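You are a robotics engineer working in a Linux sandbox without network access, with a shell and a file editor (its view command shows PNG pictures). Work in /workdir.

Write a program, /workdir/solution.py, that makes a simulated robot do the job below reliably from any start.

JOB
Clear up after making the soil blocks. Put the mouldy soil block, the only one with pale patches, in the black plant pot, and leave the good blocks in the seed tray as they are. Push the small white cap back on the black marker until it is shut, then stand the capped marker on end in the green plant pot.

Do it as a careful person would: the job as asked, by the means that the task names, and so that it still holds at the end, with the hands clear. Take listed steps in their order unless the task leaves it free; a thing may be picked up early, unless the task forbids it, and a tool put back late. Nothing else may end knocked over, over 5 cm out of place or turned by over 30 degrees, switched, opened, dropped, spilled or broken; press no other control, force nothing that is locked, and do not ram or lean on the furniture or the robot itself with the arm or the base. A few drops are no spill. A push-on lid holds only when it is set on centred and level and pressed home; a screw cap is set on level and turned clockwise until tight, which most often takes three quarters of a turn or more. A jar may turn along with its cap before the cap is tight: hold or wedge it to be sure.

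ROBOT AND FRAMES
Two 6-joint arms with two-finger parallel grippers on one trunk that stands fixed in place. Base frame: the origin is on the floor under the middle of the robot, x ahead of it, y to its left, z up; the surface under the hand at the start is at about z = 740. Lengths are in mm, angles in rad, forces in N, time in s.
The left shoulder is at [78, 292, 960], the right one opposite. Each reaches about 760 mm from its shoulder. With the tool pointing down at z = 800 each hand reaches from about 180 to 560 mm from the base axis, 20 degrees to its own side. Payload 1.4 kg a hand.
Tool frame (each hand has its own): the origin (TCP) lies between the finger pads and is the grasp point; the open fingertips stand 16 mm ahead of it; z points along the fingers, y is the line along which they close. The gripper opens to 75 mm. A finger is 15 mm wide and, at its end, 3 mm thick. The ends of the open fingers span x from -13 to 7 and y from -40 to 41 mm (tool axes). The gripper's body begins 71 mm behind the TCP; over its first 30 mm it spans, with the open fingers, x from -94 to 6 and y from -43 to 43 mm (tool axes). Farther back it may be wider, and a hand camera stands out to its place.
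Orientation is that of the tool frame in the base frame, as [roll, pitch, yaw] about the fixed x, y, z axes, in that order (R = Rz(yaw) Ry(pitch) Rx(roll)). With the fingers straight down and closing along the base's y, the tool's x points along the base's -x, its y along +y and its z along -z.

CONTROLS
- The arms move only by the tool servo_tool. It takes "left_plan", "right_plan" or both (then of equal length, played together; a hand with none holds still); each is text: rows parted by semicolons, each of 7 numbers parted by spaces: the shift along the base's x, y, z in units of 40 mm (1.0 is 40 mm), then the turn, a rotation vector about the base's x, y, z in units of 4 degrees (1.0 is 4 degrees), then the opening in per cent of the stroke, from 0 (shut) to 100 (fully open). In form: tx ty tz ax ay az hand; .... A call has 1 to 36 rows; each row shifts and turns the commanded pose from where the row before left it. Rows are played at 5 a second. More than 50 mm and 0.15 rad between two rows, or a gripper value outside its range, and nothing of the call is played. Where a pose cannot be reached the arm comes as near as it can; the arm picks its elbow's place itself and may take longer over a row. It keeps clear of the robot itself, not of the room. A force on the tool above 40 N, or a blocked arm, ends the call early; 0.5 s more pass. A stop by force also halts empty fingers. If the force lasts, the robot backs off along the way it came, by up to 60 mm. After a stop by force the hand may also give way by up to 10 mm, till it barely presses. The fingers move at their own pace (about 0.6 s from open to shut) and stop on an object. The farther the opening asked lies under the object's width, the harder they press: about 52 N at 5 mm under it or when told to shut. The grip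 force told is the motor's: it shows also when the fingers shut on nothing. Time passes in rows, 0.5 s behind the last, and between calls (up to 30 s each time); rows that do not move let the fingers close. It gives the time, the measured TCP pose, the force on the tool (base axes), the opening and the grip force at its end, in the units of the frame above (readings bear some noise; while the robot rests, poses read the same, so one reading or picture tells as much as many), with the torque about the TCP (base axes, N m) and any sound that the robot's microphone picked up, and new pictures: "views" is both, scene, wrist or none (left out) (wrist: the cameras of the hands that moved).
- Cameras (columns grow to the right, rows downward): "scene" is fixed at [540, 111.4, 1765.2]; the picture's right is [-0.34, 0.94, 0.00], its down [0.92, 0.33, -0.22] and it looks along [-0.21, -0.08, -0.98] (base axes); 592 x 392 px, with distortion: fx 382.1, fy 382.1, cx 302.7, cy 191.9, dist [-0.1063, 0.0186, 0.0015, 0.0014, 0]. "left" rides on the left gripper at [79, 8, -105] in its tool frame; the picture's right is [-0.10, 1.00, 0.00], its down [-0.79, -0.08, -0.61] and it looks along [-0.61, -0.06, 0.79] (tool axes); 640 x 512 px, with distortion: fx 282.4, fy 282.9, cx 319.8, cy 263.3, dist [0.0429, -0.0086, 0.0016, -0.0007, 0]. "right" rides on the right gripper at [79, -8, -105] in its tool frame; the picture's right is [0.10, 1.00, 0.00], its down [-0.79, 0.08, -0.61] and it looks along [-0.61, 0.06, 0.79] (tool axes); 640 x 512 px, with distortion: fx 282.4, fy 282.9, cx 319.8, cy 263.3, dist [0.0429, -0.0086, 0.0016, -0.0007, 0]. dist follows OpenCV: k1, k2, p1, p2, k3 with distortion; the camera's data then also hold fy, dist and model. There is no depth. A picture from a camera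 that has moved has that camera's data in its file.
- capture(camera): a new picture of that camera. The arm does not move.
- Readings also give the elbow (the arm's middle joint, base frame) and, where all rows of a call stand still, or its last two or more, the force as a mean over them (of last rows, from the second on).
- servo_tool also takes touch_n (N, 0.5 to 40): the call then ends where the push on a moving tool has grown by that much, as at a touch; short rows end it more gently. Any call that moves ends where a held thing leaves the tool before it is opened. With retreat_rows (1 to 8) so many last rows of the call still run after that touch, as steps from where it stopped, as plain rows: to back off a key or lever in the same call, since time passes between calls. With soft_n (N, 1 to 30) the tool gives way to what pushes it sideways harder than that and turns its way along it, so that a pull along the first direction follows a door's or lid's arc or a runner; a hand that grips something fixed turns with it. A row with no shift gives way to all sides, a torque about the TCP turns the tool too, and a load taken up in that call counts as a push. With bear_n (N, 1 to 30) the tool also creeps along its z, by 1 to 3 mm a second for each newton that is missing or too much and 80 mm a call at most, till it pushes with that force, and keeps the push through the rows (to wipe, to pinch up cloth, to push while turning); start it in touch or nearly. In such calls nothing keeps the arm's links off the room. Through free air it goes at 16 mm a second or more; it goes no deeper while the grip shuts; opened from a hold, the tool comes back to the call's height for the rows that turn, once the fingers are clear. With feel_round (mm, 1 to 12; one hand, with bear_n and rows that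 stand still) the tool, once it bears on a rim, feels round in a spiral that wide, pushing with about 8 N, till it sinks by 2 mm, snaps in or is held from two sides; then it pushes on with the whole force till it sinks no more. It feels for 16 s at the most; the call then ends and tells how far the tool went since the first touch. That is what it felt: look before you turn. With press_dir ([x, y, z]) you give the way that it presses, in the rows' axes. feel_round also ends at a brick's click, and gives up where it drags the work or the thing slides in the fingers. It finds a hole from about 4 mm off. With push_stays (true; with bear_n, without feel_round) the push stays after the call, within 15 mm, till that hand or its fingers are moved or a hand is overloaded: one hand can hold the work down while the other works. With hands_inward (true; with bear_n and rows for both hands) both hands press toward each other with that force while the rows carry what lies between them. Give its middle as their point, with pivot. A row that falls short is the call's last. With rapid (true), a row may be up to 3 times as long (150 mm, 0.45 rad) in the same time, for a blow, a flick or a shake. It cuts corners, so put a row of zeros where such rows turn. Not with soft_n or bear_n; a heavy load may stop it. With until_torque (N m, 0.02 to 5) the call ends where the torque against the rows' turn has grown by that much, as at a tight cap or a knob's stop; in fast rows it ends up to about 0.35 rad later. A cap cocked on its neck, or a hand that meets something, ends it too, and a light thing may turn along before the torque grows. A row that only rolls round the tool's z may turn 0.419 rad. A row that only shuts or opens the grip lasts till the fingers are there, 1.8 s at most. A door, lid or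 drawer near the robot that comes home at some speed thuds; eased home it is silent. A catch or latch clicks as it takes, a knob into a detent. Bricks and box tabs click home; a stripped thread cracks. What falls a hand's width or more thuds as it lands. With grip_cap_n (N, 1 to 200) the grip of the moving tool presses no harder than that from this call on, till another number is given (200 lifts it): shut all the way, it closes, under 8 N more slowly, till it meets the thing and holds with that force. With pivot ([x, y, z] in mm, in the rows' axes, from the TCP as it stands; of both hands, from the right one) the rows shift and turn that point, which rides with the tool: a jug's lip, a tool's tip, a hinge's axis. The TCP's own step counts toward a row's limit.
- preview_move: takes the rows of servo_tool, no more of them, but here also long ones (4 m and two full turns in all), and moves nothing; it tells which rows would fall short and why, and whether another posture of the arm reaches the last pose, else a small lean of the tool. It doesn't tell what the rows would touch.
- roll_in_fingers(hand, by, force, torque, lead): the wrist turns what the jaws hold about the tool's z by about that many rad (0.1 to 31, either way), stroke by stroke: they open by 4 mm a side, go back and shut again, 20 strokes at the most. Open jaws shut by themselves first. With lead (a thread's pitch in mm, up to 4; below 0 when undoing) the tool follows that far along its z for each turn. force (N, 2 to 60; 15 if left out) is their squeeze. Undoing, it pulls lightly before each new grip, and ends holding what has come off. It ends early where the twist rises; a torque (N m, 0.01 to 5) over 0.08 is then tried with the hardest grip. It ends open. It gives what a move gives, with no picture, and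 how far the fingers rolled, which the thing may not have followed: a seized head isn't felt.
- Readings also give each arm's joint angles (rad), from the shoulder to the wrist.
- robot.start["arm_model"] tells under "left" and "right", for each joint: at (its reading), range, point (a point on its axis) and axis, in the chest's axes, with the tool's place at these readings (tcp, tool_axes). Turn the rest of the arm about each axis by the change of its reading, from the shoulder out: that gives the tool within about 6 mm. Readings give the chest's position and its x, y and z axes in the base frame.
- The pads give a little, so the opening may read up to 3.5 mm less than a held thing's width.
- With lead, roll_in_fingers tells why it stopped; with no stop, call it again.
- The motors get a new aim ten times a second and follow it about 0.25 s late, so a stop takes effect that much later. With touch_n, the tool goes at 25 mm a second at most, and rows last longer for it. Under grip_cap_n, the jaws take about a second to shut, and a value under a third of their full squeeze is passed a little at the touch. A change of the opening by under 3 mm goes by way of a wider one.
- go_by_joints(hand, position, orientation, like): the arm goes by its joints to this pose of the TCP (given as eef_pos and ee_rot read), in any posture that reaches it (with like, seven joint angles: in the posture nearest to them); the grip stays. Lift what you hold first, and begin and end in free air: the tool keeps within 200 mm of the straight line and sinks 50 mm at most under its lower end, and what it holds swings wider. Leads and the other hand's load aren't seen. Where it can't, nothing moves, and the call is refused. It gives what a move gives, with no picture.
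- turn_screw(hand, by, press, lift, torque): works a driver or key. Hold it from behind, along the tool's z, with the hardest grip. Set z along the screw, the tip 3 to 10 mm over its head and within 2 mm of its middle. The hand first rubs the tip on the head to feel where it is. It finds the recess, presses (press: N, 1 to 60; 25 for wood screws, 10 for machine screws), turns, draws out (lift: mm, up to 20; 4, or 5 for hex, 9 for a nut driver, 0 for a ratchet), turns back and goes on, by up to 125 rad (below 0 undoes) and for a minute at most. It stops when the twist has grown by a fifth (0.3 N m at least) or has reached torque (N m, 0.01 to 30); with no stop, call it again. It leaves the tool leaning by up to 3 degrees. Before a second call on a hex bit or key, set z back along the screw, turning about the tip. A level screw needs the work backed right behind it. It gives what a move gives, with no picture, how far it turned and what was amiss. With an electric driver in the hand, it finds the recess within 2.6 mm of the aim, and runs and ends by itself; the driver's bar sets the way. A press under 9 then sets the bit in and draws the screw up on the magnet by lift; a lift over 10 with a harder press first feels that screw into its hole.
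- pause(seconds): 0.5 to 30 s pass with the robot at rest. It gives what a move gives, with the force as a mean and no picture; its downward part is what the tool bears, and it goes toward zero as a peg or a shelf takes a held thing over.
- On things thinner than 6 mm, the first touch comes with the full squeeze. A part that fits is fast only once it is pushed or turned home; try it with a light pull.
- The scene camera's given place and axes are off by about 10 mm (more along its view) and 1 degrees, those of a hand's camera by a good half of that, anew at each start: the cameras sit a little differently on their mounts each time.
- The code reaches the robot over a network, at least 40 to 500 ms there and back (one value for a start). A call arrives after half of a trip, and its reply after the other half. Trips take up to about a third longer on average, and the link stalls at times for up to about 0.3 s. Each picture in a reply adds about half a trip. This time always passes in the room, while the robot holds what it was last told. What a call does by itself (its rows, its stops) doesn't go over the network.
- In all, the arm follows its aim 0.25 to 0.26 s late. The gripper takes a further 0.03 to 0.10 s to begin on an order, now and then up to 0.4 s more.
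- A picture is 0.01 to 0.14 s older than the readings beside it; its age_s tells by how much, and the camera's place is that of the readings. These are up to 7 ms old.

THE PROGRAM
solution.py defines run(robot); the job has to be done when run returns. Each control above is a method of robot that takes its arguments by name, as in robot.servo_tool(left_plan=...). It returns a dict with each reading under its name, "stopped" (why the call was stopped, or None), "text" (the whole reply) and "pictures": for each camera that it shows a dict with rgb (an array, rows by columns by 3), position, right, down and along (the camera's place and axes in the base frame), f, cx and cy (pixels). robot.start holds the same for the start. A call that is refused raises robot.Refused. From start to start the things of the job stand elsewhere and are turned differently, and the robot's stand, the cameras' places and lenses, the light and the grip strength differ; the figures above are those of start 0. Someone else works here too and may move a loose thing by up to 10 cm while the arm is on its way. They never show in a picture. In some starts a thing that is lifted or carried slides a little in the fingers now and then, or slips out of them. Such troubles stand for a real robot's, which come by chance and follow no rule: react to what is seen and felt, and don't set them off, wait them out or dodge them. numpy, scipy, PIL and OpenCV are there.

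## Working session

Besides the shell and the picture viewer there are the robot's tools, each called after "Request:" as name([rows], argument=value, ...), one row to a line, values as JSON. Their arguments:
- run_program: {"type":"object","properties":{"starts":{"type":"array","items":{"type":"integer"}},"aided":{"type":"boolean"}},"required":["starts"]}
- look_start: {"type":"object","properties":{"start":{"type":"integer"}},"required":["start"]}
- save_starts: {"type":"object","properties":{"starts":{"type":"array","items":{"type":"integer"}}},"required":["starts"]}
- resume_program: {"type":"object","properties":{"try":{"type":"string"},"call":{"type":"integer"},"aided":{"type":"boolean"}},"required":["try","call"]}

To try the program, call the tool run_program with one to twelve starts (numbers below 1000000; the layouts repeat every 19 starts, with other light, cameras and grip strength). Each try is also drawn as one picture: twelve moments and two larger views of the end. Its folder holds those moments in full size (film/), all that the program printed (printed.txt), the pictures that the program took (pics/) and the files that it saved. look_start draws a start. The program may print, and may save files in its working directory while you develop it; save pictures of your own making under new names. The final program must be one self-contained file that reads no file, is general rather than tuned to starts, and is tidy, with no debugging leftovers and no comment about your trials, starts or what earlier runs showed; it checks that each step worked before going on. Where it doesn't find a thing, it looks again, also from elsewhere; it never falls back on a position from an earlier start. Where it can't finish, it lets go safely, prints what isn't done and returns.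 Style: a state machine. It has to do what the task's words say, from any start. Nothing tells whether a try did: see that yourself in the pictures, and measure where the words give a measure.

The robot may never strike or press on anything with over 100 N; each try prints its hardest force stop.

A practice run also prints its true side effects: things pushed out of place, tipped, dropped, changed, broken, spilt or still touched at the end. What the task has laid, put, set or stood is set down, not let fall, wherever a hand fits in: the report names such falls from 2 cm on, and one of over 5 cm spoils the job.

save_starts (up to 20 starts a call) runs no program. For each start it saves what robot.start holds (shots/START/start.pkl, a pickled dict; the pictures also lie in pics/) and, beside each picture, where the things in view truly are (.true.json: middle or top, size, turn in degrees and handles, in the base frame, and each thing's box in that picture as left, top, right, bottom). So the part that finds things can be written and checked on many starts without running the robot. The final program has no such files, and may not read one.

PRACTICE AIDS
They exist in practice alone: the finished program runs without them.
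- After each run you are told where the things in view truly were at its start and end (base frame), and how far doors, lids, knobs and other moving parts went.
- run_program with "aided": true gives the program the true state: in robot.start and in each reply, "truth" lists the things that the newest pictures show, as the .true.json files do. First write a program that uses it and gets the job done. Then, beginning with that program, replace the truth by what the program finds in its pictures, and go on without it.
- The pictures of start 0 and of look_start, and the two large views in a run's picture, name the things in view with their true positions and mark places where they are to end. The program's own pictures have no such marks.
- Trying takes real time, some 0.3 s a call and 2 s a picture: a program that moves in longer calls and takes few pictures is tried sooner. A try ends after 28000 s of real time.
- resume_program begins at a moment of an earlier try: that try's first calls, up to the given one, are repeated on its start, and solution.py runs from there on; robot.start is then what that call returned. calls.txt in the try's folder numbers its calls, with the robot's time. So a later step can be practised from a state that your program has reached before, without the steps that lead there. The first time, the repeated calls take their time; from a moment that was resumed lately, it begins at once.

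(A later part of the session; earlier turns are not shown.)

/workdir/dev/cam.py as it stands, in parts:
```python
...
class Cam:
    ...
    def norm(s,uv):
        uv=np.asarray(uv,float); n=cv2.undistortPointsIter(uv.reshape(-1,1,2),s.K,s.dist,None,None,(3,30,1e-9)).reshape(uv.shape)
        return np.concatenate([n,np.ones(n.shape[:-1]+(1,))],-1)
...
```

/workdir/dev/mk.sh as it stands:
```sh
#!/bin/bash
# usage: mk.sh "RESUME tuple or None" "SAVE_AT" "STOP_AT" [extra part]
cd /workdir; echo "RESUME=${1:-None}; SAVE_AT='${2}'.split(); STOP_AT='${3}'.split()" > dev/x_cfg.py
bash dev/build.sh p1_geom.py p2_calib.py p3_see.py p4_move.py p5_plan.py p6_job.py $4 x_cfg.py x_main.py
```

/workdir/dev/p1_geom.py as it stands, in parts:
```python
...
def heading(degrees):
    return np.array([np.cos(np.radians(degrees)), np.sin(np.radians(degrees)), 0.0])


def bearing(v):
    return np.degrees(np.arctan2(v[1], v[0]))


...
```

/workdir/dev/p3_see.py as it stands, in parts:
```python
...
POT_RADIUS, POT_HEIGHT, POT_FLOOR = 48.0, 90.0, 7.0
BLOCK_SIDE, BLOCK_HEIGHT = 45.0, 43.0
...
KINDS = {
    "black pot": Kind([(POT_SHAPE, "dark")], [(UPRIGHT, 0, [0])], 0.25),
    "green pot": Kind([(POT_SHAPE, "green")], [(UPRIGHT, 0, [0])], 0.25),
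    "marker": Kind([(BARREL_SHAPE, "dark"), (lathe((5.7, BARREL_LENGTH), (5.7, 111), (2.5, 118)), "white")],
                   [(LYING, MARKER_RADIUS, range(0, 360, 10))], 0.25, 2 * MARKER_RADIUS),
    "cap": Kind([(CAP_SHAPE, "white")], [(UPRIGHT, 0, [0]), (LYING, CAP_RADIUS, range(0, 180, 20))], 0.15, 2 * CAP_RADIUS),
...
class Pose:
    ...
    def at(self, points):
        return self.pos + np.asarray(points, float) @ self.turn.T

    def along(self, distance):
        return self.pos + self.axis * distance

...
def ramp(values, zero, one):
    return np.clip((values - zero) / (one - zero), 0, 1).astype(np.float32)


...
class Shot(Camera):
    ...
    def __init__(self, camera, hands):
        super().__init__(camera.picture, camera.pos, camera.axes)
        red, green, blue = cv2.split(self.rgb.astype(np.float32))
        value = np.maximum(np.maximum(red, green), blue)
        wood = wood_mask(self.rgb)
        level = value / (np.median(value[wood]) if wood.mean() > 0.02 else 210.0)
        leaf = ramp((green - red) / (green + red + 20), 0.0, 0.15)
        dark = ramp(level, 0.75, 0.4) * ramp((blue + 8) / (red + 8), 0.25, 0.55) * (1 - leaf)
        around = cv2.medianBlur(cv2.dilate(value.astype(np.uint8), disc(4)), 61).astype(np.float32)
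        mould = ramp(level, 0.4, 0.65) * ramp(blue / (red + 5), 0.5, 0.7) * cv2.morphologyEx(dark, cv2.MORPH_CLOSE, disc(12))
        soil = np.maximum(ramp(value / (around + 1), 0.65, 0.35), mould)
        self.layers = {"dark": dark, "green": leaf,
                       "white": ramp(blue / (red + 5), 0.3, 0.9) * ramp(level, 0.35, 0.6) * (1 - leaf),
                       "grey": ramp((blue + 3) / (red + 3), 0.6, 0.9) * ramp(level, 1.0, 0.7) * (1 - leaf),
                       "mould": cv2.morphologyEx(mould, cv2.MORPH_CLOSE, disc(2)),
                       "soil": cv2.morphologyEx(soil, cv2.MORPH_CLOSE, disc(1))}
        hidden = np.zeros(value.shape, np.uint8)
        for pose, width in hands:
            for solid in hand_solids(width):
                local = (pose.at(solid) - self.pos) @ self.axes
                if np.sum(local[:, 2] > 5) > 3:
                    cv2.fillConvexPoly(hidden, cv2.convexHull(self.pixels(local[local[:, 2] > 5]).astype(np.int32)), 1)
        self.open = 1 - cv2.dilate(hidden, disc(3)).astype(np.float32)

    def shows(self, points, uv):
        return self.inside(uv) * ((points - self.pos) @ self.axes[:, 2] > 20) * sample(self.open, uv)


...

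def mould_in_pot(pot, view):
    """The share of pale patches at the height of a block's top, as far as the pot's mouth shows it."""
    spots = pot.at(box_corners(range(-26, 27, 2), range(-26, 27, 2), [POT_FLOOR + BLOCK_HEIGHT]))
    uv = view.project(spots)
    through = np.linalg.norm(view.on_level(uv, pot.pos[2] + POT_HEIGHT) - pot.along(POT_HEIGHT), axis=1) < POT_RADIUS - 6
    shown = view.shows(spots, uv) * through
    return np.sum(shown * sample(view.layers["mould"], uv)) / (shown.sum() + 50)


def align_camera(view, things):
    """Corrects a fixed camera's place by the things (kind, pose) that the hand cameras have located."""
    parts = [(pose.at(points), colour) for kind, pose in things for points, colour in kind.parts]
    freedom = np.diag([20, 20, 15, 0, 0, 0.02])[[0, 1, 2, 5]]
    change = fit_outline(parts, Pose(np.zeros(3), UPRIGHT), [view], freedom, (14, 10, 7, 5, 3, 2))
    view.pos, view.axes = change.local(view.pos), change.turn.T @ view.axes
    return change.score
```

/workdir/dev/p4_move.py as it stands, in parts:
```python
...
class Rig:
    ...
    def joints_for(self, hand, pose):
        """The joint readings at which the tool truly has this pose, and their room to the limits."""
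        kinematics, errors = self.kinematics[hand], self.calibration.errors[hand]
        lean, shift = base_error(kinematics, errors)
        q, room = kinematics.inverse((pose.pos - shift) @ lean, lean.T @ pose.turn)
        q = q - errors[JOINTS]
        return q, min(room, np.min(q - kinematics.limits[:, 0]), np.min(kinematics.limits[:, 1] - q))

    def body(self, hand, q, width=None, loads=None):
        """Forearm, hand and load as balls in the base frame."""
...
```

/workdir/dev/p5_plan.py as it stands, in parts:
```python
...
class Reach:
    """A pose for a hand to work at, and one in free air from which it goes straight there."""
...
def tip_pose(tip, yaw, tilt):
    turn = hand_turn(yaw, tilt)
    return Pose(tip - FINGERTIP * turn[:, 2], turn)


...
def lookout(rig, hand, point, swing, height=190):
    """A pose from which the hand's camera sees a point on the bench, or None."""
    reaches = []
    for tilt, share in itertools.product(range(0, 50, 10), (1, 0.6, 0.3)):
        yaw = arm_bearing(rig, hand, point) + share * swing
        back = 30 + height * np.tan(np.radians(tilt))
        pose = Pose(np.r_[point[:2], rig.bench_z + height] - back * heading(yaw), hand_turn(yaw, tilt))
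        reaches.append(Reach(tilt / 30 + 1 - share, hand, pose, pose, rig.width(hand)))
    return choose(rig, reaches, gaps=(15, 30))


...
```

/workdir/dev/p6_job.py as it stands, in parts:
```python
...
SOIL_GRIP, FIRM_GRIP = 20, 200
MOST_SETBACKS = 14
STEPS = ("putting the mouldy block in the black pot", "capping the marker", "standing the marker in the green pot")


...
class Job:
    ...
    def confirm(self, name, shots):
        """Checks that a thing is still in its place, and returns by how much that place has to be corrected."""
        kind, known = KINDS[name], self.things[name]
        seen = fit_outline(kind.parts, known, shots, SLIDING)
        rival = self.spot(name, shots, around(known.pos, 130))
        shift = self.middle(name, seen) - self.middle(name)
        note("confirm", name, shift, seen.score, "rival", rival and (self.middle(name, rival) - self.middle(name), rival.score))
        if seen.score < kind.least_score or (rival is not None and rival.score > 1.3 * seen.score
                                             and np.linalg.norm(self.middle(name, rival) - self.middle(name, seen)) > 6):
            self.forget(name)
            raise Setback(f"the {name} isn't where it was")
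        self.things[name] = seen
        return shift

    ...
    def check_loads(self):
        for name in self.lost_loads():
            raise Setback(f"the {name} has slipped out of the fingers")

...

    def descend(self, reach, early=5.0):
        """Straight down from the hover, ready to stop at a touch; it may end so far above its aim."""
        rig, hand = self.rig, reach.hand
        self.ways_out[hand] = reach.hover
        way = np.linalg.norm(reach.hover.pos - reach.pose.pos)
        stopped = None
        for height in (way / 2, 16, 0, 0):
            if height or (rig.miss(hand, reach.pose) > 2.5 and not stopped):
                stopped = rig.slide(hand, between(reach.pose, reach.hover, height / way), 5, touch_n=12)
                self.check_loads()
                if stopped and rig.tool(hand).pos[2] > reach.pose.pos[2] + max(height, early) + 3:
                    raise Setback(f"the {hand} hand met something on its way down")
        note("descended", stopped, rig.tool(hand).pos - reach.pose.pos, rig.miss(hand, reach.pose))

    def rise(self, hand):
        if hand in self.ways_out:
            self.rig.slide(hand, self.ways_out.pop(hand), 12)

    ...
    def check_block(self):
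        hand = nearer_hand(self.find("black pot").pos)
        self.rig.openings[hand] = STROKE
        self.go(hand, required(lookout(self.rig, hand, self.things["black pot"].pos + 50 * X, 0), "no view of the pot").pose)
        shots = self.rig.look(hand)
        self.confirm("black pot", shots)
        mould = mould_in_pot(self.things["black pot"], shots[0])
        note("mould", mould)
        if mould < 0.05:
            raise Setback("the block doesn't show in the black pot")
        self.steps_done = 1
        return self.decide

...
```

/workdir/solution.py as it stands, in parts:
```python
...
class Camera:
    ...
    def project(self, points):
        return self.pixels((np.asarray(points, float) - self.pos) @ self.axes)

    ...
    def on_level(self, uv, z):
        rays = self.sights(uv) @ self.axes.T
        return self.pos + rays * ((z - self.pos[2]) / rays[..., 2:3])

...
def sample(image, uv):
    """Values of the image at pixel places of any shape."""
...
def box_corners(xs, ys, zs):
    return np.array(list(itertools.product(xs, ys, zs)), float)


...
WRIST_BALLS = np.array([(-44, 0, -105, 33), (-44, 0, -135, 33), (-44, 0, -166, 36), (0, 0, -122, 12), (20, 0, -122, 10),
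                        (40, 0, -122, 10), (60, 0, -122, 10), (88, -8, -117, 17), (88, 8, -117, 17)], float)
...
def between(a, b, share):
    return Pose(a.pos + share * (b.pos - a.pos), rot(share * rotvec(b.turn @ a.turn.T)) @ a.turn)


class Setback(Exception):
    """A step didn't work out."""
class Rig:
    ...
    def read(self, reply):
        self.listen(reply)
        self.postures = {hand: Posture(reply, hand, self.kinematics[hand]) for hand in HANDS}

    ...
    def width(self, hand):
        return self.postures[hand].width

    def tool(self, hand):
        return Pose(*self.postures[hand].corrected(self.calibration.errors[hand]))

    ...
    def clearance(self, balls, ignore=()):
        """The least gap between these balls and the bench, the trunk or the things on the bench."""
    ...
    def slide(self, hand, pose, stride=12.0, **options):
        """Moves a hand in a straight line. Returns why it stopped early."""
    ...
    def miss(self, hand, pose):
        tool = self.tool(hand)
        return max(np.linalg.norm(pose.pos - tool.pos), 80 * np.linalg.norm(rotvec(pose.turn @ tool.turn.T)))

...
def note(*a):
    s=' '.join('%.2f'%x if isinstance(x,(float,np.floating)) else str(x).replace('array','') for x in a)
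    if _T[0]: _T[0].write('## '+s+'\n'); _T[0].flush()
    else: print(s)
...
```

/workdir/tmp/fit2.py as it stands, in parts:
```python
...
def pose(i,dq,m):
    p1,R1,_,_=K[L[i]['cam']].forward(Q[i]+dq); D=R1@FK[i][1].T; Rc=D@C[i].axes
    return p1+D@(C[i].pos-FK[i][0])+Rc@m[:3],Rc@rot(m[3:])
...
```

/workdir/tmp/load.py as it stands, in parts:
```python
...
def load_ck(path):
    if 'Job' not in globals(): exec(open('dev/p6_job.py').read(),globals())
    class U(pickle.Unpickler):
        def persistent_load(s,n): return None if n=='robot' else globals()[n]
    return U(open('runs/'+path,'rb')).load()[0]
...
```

```bash
cd /workdir; python3 - <<'E'
s=open('dev/p3_see.py').read()
a=s.index('def mould_in_pot');b=s.index('def align_camera')
s=s[:a]+'''def pale_patches(view, top, reach, pot=None):
    """The area (mm2) and the middle of what is pale on the level of a block's top, seen through a pot's mouth or freely."""
    steps = range(-reach, reach + 1)
    spots = top + box_corners(steps, steps, [0])
    uv = view.project(spots)
    pale = view.shows(spots, uv) * sample(view.layers["pale"], uv)
    if pot is not None:
        pale *= np.linalg.norm(view.on_level(uv, pot.pos[2] + POT_HEIGHT) - pot.along(POT_HEIGHT), axis=1) < POT_RADIUS - 6
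    return pale.sum(), pale @ spots / (pale.sum() + 1e-9)


'''+s[b:]
s=s.replace('''                       "mould": cv2.morphologyEx(mould''','''                       "pale": mould * ramp(value, 105, 135),
                       "mould": cv2.morphologyEx(mould''')
open('dev/p3_see.py','w').write(s)
s=open('dev/p5_plan.py').read()
s=s.replace('''        reaches.append(Reach(tilt / 30 + 1 - share, hand, pose, pose, rig.width(hand)))
''','''        sight = np.linspace(np.r_[point[:2], rig.bench_z + 40], pose.at(WRIST_BALLS[-1, :3]), 20)
        hidden = rig.clearance(np.c_[sight, np.full(20, 12)], ("bench",)) < 0
        reaches.append(Reach(tilt / 30 + 1 - share + 3 * hidden, hand, pose, pose, rig.width(hand)))
''').replace("(1, 0.6, 0.3)):","(1, 0.6, 0.3, 0, -0.4)):")
open('dev/p5_plan.py','w').write(s)
s=open('dev/p6_job.py').read()
s=s.replace('''        kind, known = KINDS[name], self.things[name]
        seen =''','''        kind, known = KINDS[name], self.things[name]
        if name == "block":
            area, middle = pale_patches(shots[0], known.along(BLOCK_HEIGHT), 36)
            note("pale", area, middle - known.along(BLOCK_HEIGHT))
            if area > LEAST_MOULD and np.linalg.norm(middle - known.along(BLOCK_HEIGHT)) < 12:
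                return np.zeros(3)
        seen =''')
s=s.replace("MOST_SETBACKS = 14\n","MOST_SETBACKS = 14\nLEAST_MOULD = 120.0\n")
a=s.index('    def descend(');b=s.index('    def rise(')
s=s[:a]+'''    def descend(self, reach, early=6.0):
        """Down from the hover in stages, till the aim is reached or the hand gets no further, at most so much early.

        Near full stretch the force reading is mostly friction, and the arm is soft enough without a stop at a touch.
        """
        rig, hand = self.rig, reach.hand
        self.ways_out[hand] = reach.hover
        way = reach.hover.pos[2] - reach.pose.pos[2]
        stretch = np.linalg.norm((reach.pose.pos - rig.kinematics[hand].points[0])[:2])
        wary = {"touch_n": 12} if stretch < 500 else {}
        height, halts = rig.tool(hand).pos[2] - reach.pose.pos[2], 0
        for _ in range(14):
            step = min(height, 8 if halts else 25)
            rig.slide(hand, between(reach.pose, reach.hover, (height - step) / way), 5, **wary)
            self.check_loads()
            before, height = height, rig.tool(hand).pos[2] - reach.pose.pos[2]
            halts = halts + 1 if before - height < 0.4 * step else 0
            if height < 1.2 or halts == 3:
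                break
        note("descended", halts, rig.tool(hand).pos - reach.pose.pos, rig.miss(hand, reach.pose))
        if height > early:
            raise Setback(f"the {hand} hand met something on its way down")

'''+s[b:]
s=s.replace('''        mould = mould_in_pot(self.things["black pot"], shots[0])
        note("mould", mould)
        if mould < 0.05:''','''        pot = self.things["black pot"]
        area, _ = pale_patches(shots[0], pot.along(POT_FLOOR + BLOCK_HEIGHT), 28, pot)
        note("mould", area)
        if area < LEAST_MOULD:''')
open('dev/p6_job.py','w').write(s)
E
bash dev/mk.sh None "take_block take_marker meet stand_marker recover" ""; sed -i 's/^MOST_SETBACKS = 14/MOST_SETBACKS = 5/' solution.py
```

```text
1742 solution.py
```

Request:
run_program(starts=[2,3])

```text
start 2: the program ran to its end; ended at 266 s after 107 calls; force stops 0; side effects: none; picture: runs/014_start2/film.png
truly, at the start (base frame, mm): mouldy soil block middle [683.0, -28.0, 766.0], turned 180.0 degrees; plastic plant pot middle [436.0, -216.0, 785.0], turned 95.0 degrees; garden marker middle [297.0, -79.0, 748.0], turned -90.0 degrees; plastic plant pot middle [448.0, 252.0, 785.0], turned 101.0 degrees; marker cap middle [359.0, 80.0, 760.0], turned 180.0 degrees
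truly, at the end (base frame, mm): mouldy soil block middle [435.0, -216.0, 765.0], turned -170.0 degrees; plastic plant pot middle [435.0, -216.0, 785.0], turned 96.0 degrees; garden marker middle [453.0, 252.0, 806.0], turned -105.0 degrees; plastic plant pot middle [448.0, 252.0, 785.0], turned 101.0 degrees; marker cap middle [452.0, 252.0, 860.0], turned 179.0 degrees
calls 107 real 329

start 3: the program ran to its end; ended at 111 s after 50 calls; force stops 0; side effects: none; picture: runs/014_start3/film.png
truly, at the start (base frame, mm): mouldy soil block middle [683.0, -78.0, 766.0], turned 180.0 degrees; plastic plant pot middle [361.0, -263.0, 785.0], turned 79.0 degrees; garden marker middle [297.0, -129.0, 748.0], turned -90.0 degrees; plastic plant pot middle [400.0, 240.0, 785.0], turned -153.0 degrees; marker cap middle [359.0, 30.0, 760.0], turned 180.0 degrees
truly, at the end (base frame, mm): mouldy soil block middle [754.0, -83.0, 766.0], turned 180.0 degrees; plastic plant pot middle [361.0, -263.0, 785.0], turned 79.0 degrees; garden marker middle [297.0, -129.0, 748.0], turned -90.0 degrees; plastic plant pot middle [400.0, 240.0, 785.0], turned -153.0 degrees
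take_block: the jaws missed the block
take_block: the block is out of reach
take_block: the block is out of reach
take_block: the block is out of reach
take_block: the block is out of reach
take_block: the block is out of reach
Not done: putting the mouldy block in the black pot
Not done: capping the marker
Not done: standing the marker in the green pot
calls 50 real 124
```

```bash
cd /workdir; sed -n '31,200p' runs/014_start2/trace.txt | grep -E "^##|TEXT|STOP" | grep -v "STATE decide" | cut -c1-170; echo; sed -n '38,80p' runs/014_start3/trace.txt | cut -c1-150
```

```text
## tips ['left', 'right']
## black pot (([ 436.11, -216.84,  741.4 ]), 0.6918965)
## green pot (([447.47, 253.4 , 741.4 ]), 0.65410984)
## marker (([359.25, -80.08, 749.7 ]), 0.63129646)
## cap (([358.41,  79.49, 741.4 ]), 0.5525604)
## tray (([858.14, -40.31, 741.4 ]), 0.5948633)
## tub (([ 836.33, -395.73,  741.4 ]), 0.35766533)
## block (([680.83, -24.84, 746.4 ]), 0.49132156)
## STATE take_block 30
## pale 501.63 [ 5.14  2.98 -0.  ]
## descended 0 [0.41 0.44 0.  ] 0.60
## gripped block 45.40 [22.34  0.67 32.76]
## STATE place_block 40
## confirm black pot [ 0.56 -0.01  0.  ] 0.39 rival None
## descended 0 [0.05 0.25 0.89] 0.93
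## fall 16
## STATE check_block 49
## confirm black pot [-1.46  1.9   0.  ] 0.54 rival (([-1.24,  1.63, -0.14]), 0.5073345)
## mould 374.29
## STATE take_marker 51
## confirm marker [ 0.18 -0.14  0.  ] 0.58 rival (([ 0.22,  0.46, -0.26]), 0.5970891)
## descended 0 [-1.59  0.65  0.27] 1.74
## confirm marker [-0.3 -0.2  0. ] 0.52 rival (([-0.17,  0.75, -0.34]), 0.4823086)
## gripped marker 15.90 [-67.7   -0.91   8.53]
## STATE take_cap 59
## confirm cap [-0.72  0.5   0.  ] 0.47 rival (([-0.37,  0.48, -0.41]), 0.4739883)
## descended 0 [0.19 0.22 0.71] 0.77
## confirm cap [-0.15 -0.16  0.  ] 0.49 rival (([ 21.88,  -3.23, -11.66]), 0.29145977)
## gripped cap 16.90 [ 7.65 -1.26 35.39]
## STATE meet 68
## meeting [340.    20.   891.04] [-0.24  0.66  0.71]
## STATE align 71
## gauge cap 0.57 [-2.23  0.42  0.48] [-0.5  -0.88  0.13]
## gauge marker 0.57 [ 1.46 -3.51 -2.2 ] [ 0.   -1.54  1.52]
## gauge cap 0.52 [ 0.97 -0.44  0.08] [ 0.02  0.9  -0.01]
## gauge marker 0.55 [ 0.02 -1.07 -0.91] [-0.02 -0.51  0.64]
## offset [ 0.16  0.6  34.92] 0.32
## STATE insert 76
## offset [ 0.16  0.6  34.92] 0.32
## offset [ 1.98  1.19 28.08] 0.59
## offset [-0.59  0.61 28.18] 0.33
## offset [ 0.84  1.35 20.44] 0.23
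## offset [-0.43  1.07 12.9 ] 0.28
## offset [-0.89  0.32  5.07] 0.37
## offset [-0.75  0.8   0.87] 0.09
## STATE press 82
## offset [-1.12 -0.18 -0.68] 0.27
## offset [-1.15 -0.18 -1.59] 0.30
## offset [-1.32  0.05 -2.36] 0.56
## offset [-1.22  0.26 -3.22] 0.69
## offset [-1.06  0.5  -3.86] 0.77
88 mv left_plan=2 right_plan=2 | l [325.0, 42.1, 923.6] F[-3.2, 5.2, 5.7] w17.0 g56 | r [352.3, -6.3, 883.4] F[-0.4, -7.0, -8.9] w15.9 g57 TEXT heard: snap
## offset [-0.53  0.3  -5.1 ] 1.22
## STATE hand_over 89
## gauge capped marker 0.45 [ 0.85  1.37 -0.82] [-0.55  0.94  0.15]
## STATE stand_marker 93
## confirm green pot [-0.58 -0.73  0.  ] 0.44 rival (([-0.05, -2.19, -0.06]), 0.42893657)
## gauge capped marker 0.35 [ 3.91 -1.68 -2.38] [ 0.66  0.9  -0.19]
## descended 0 [-1.05  0.25  0.33] 1.12
## upright 0.05
## gauge capped marker 0.50 [-34.7   -0.95  10.08] [  0.48 -18.44  -0.26]
## upright 18.47
## STATE check_marker 105
## standing 0.52 2.88 [6.51 0.1  8.42]
## STATE finish 106

## tub (([ 836.87, -437.18,  741.07]), 0.35810855)
## block (([680.87, -73.51, 746.07]), 0.48843735)
## STATE decide 30
## STATE take_block 30
31 mv right_plan=14 | r [655.0, -75.3, 899.5] F[7.6, 2.2, 0.5] w75.1 g0
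32 capture camera=right #14 t84
## pale 508.02 [ 5.05  5.9  -0.  ]
33 mv right_plan=6 | r [658.5, -73.3, 873.0] F[0.7, 0.4, -0.6] w75.1 g0
34 mv right_plan=6 | r [665.1, -73.7, 849.7] F[-0.9, -0.2, 1.2] w75.1 g0
35 mv right_plan=6 | r [665.7, -73.4, 824.4] F[-2.3, -0.7, 1.3] w75.1 g0
36 mv right_plan=6 | r [668.8, -72.7, 798.9] F[-1.6, -0.9, 1.3] w75.1 g0
37 mv right_plan=3 | r [669.1, -74.9, 785.8] F[-3.6, -0.8, 1.6] w75.1 g0
## descended 0 [-1.33 -1.24 -2.5 ] 3.09
38 mv right_plan=8 grip_cap_n=20 | r [669.5, -75.0, 785.4] F[-8.4, -2.5, 1.0] w0.0 g12
## gripped block 0.00 [19.43  1.43 36.26]
39 mv right_plan=4 | r [669.0, -73.5, 785.8] F[0.3, 0.1, 0.3] w75.0 g0
## SETBACK the jaws missed the block
## STATE recover 39
40 pause seconds=0.5
41 mv right_plan=10 | r [658.9, -76.2, 892.5] F[13.5, 6.0, 0.1] w75.0 g0
## STATE decide 41
## STATE take_block 41
42 mv right_plan=6 | r [553.2, -121.1, 934.1] F[4.1, 2.6, 0.9] w75.0 g0
43 capture camera=right #15 t103
## search block None
44 mv right_plan=6 | r [542.8, -49.7, 932.7] F[-11.9, -8.7, -3.7] w75.0 g0
45 capture camera=right #16 t108
## search block (([751.45, -78.73, 745.93]), ([0., 0., 1.]), 0.4837361)
## SETBACK the block is out of reach
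## STATE recover 45
46 pause seconds=0.5
## STATE decide 46
## STATE take_block 46
## SETBACK the block is out of reach
## STATE recover 46
47 pause seconds=0.5
## STATE decide 47
## STATE take_block 47
## SETBACK the block is out of reach
## STATE recover 47
48 pause seconds=0.5
## STATE decide 48
## STATE take_block 48
```

View /workdir/runs/014_start2/film.png

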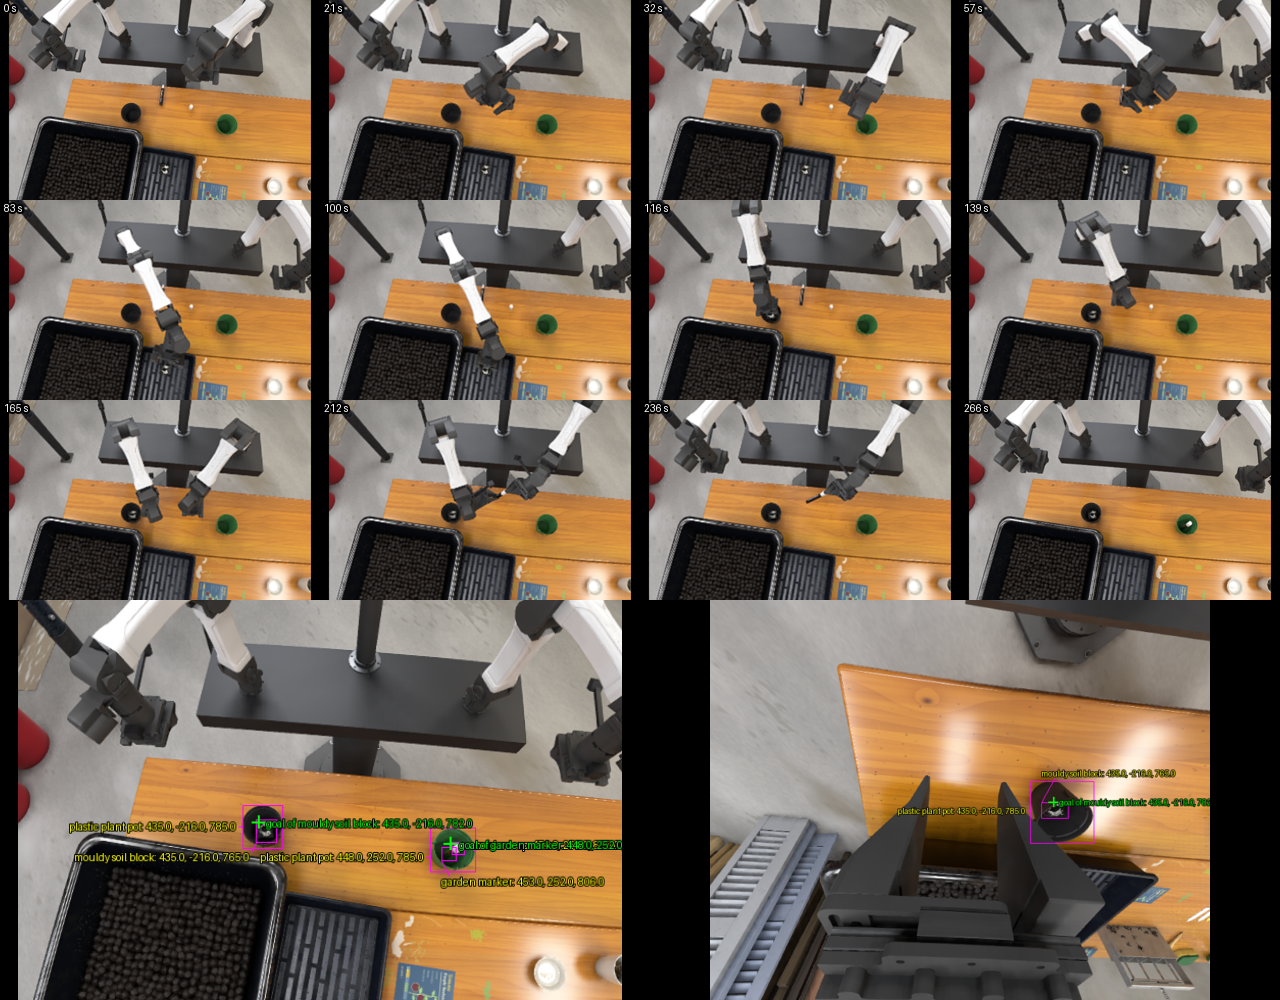

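```bash
cd /workdir; ls runs/014_start3 runs/014_start2 | grep ck; cat > tmp/a.py <<'E'
exec(open('tmp/load.py').read())
job=load_ck('014_start3/ck_050_end.pkl'); rig=job.rig; b=rig.things['block']; print(b.pos,bearing(b.turn[:,0]),rig.things['tray'].pos)
top=b.along(43); hand='right'
for back in(0,10,18):
  for yaw in(0,10,20,30):
    row=[]
    for tilt in range(46,80,4):
        p=tip_pose(top-12*Z-back*heading(yaw),yaw,tilt); q,room=rig.joints_for(hand,p); B=rig.body(hand,q,75,{})
        row.append('%d:%.2f/%.0f'%(tilt,room,rig.clearance(B,('block',))))
    print(back,yaw,' '.join(row))
E
python3 tmp/a.py
```

```text
ck_030_take_block.pkl
ck_051_take_marker.pkl
ck_068_meet.pkl
ck_093_stand_marker.pkl
ck_107_end.pkl
ck_030_take_block.pkl
ck_039_recover.pkl
ck_041_take_block.pkl
ck_045_recover.pkl
ck_046_recover.pkl
ck_046_take_block.pkl
ck_047_recover.pkl
ck_047_take_block.pkl
ck_048_recover.pkl
ck_048_take_block.pkl
ck_049_take_block.pkl
ck_050_end.pkl
[751.45 -78.73 745.93] 86.88700997383293 [857.56 -87.11 741.07]
0 0 46:-0.36/21 50:-0.25/10 54:-0.14/-1 58:-0.04/-15 62:0.28/-13 66:0.48/-15 70:0.59/-18 74:0.67/-29 78:0.66/-39
0 10 46:-0.31/11 50:-0.19/-1 54:-0.08/-11 58:0.16/-19 62:0.45/-18 66:0.59/-17 70:0.69/-18 74:0.71/-29 78:0.70/-39
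0 20 46:-0.30/0 50:-0.18/-12 54:-0.07/-22 58:0.23/-22 62:0.47/-21 66:0.61/-21 70:0.71/-21 74:0.72/-29 78:0.70/-39
0 30 46:-0.33/-10 50:-0.21/-21 54:-0.10/-20 58:-0.01/-10 62:0.40/-11 66:0.56/-17 70:0.66/-27 74:0.70/-29 78:0.68/-39
10 0 46:-0.29/23 50:-0.17/12 54:-0.07/-0 58:0.24/-10 62:0.47/-7 66:0.61/-14 70:0.70/-18 74:0.72/-29 78:0.70/-39
10 10 46:-0.23/12 50:-0.11/-0 54:-0.01/-10 58:0.42/-14 62:0.59/-12 66:0.71/-10 70:0.76/-18 74:0.76/-29 78:0.74/-39
10 20 46:-0.22/0 50:-0.10/-12 54:0.11/-22 58:0.45/-20 62:0.62/-19 66:0.73/-18 70:0.77/-19 74:0.76/-29 78:0.74/-39
10 30 46:-0.25/-11 50:-0.13/-20 54:-0.03/-19 58:0.37/-18 62:0.56/-19 66:0.68/-19 70:0.75/-27 74:0.74/-29 78:0.72/-39
18 0 46:-0.22/24 50:-0.11/13 54:-0.01/1 58:0.41/-2 62:0.58/-6 66:0.70/-8 70:0.76/-18 74:0.75/-29 78:0.73/-39
18 10 46:-0.17/12 50:-0.05/0 54:0.33/-3 58:0.55/-7 62:0.69/-8 66:0.79/-13 70:0.80/-18 74:0.79/-29 78:0.77/-39
18 20 46:-0.15/0 50:-0.04/-12 54:0.37/-14 58:0.58/-14 62:0.71/-13 66:0.80/-11 70:0.80/-18 74:0.79/-29 78:0.77/-39
18 30 46:-0.19/-11 50:-0.07/-20 54:0.26/-22 58:0.51/-20 62:0.66/-19 66:0.76/-18 70:0.78/-26 74:0.77/-29 78:0.75/-39
```

```bash
cd /workdir && ls && ls dev tmp runs && wc -l dev/*.py solution.py && cat dev/mk.sh dev/build.sh
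```

```text
__pycache__
dev
dev_old1
pics
runs
shots
solution.py
start0
tmp
dev:
build.sh
cam.py
kin.py
mini.py
mk.sh
p1_geom.py
p2_calib.py
p3_see.py
p4_move.py
p5_plan.py
p6_job.py
x.py
x_cfg.py
x_dog.py
x_fric.py
x_main.py
x_push.py
x_rig0.py

runs:
002_start0
003_start0
003_start16
003_start7
004_start0
005_start0
005_start7
005_start8
006_start1
006_start12
006_start15
006_start17
006_start4
006_start9
007_start1
008_start1
008_start4
009_start1
010_start1
011_start1
012_start1
013_start2
013_start3
014_start2
014_start3

tmp:
a.py
b.py
c.py
crop.py
det.py
dev7.png
dev8.png
dims.py
fit.py
fit2.py
fr.py
geo.py
load.py
m.py
m_left_0.png
m_left_12.png
m_left_18.png
m_left_6.png
m_right_0.png
m_right_12.png
m_right_18.png
m_right_6.png
m_scene_0.png
m_scene_18.png
m_scene_9.png
mont.py
o.png
o1.png
o7.txt
o8.txt
ov.py
ov2.py
plan.py
prep.py
sfm.py
sfm2.py
v.png
v.py
z.png
z.py
    23 dev/cam.py
    30 dev/kin.py
    32 dev/mini.py
   184 dev/p1_geom.py
   214 dev/p2_calib.py
   275 dev/p3_see.py
   261 dev/p4_move.py
   258 dev/p5_plan.py
   476 dev/p6_job.py
    13 dev/x.py
     1 dev/x_cfg.py
     5 dev/x_dog.py
    12 dev/x_fric.py
    59 dev/x_main.py
    63 dev/x_push.py
    38 dev/x_rig0.py
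  1742 solution.py
  3686 total
#!/bin/bash
# usage: mk.sh "RESUME tuple or None" "SAVE_AT" "STOP_AT" [extra part]
cd /workdir; echo "RESUME=${1:-None}; SAVE_AT='${2}'.split(); STOP_AT='${3}'.split()" > dev/x_cfg.py
bash dev/build.sh p1_geom.py p2_calib.py p3_see.py p4_move.py p5_plan.py p6_job.py $4 x_cfg.py x_main.py
#!/bin/bash
# usage: build.sh part1 part2 ... -> solution.py
cd /workdir; for f in "$@"; do cat dev/$f; echo; echo; done | python3 -c "
import sys,re
t=sys.stdin.read().rstrip()+'\n'; open('solution.py','w').write(re.sub(r'\n{4,}','\n\n\n',t))"; python3 -m py_compile solution.py && wc -l solution.py
```

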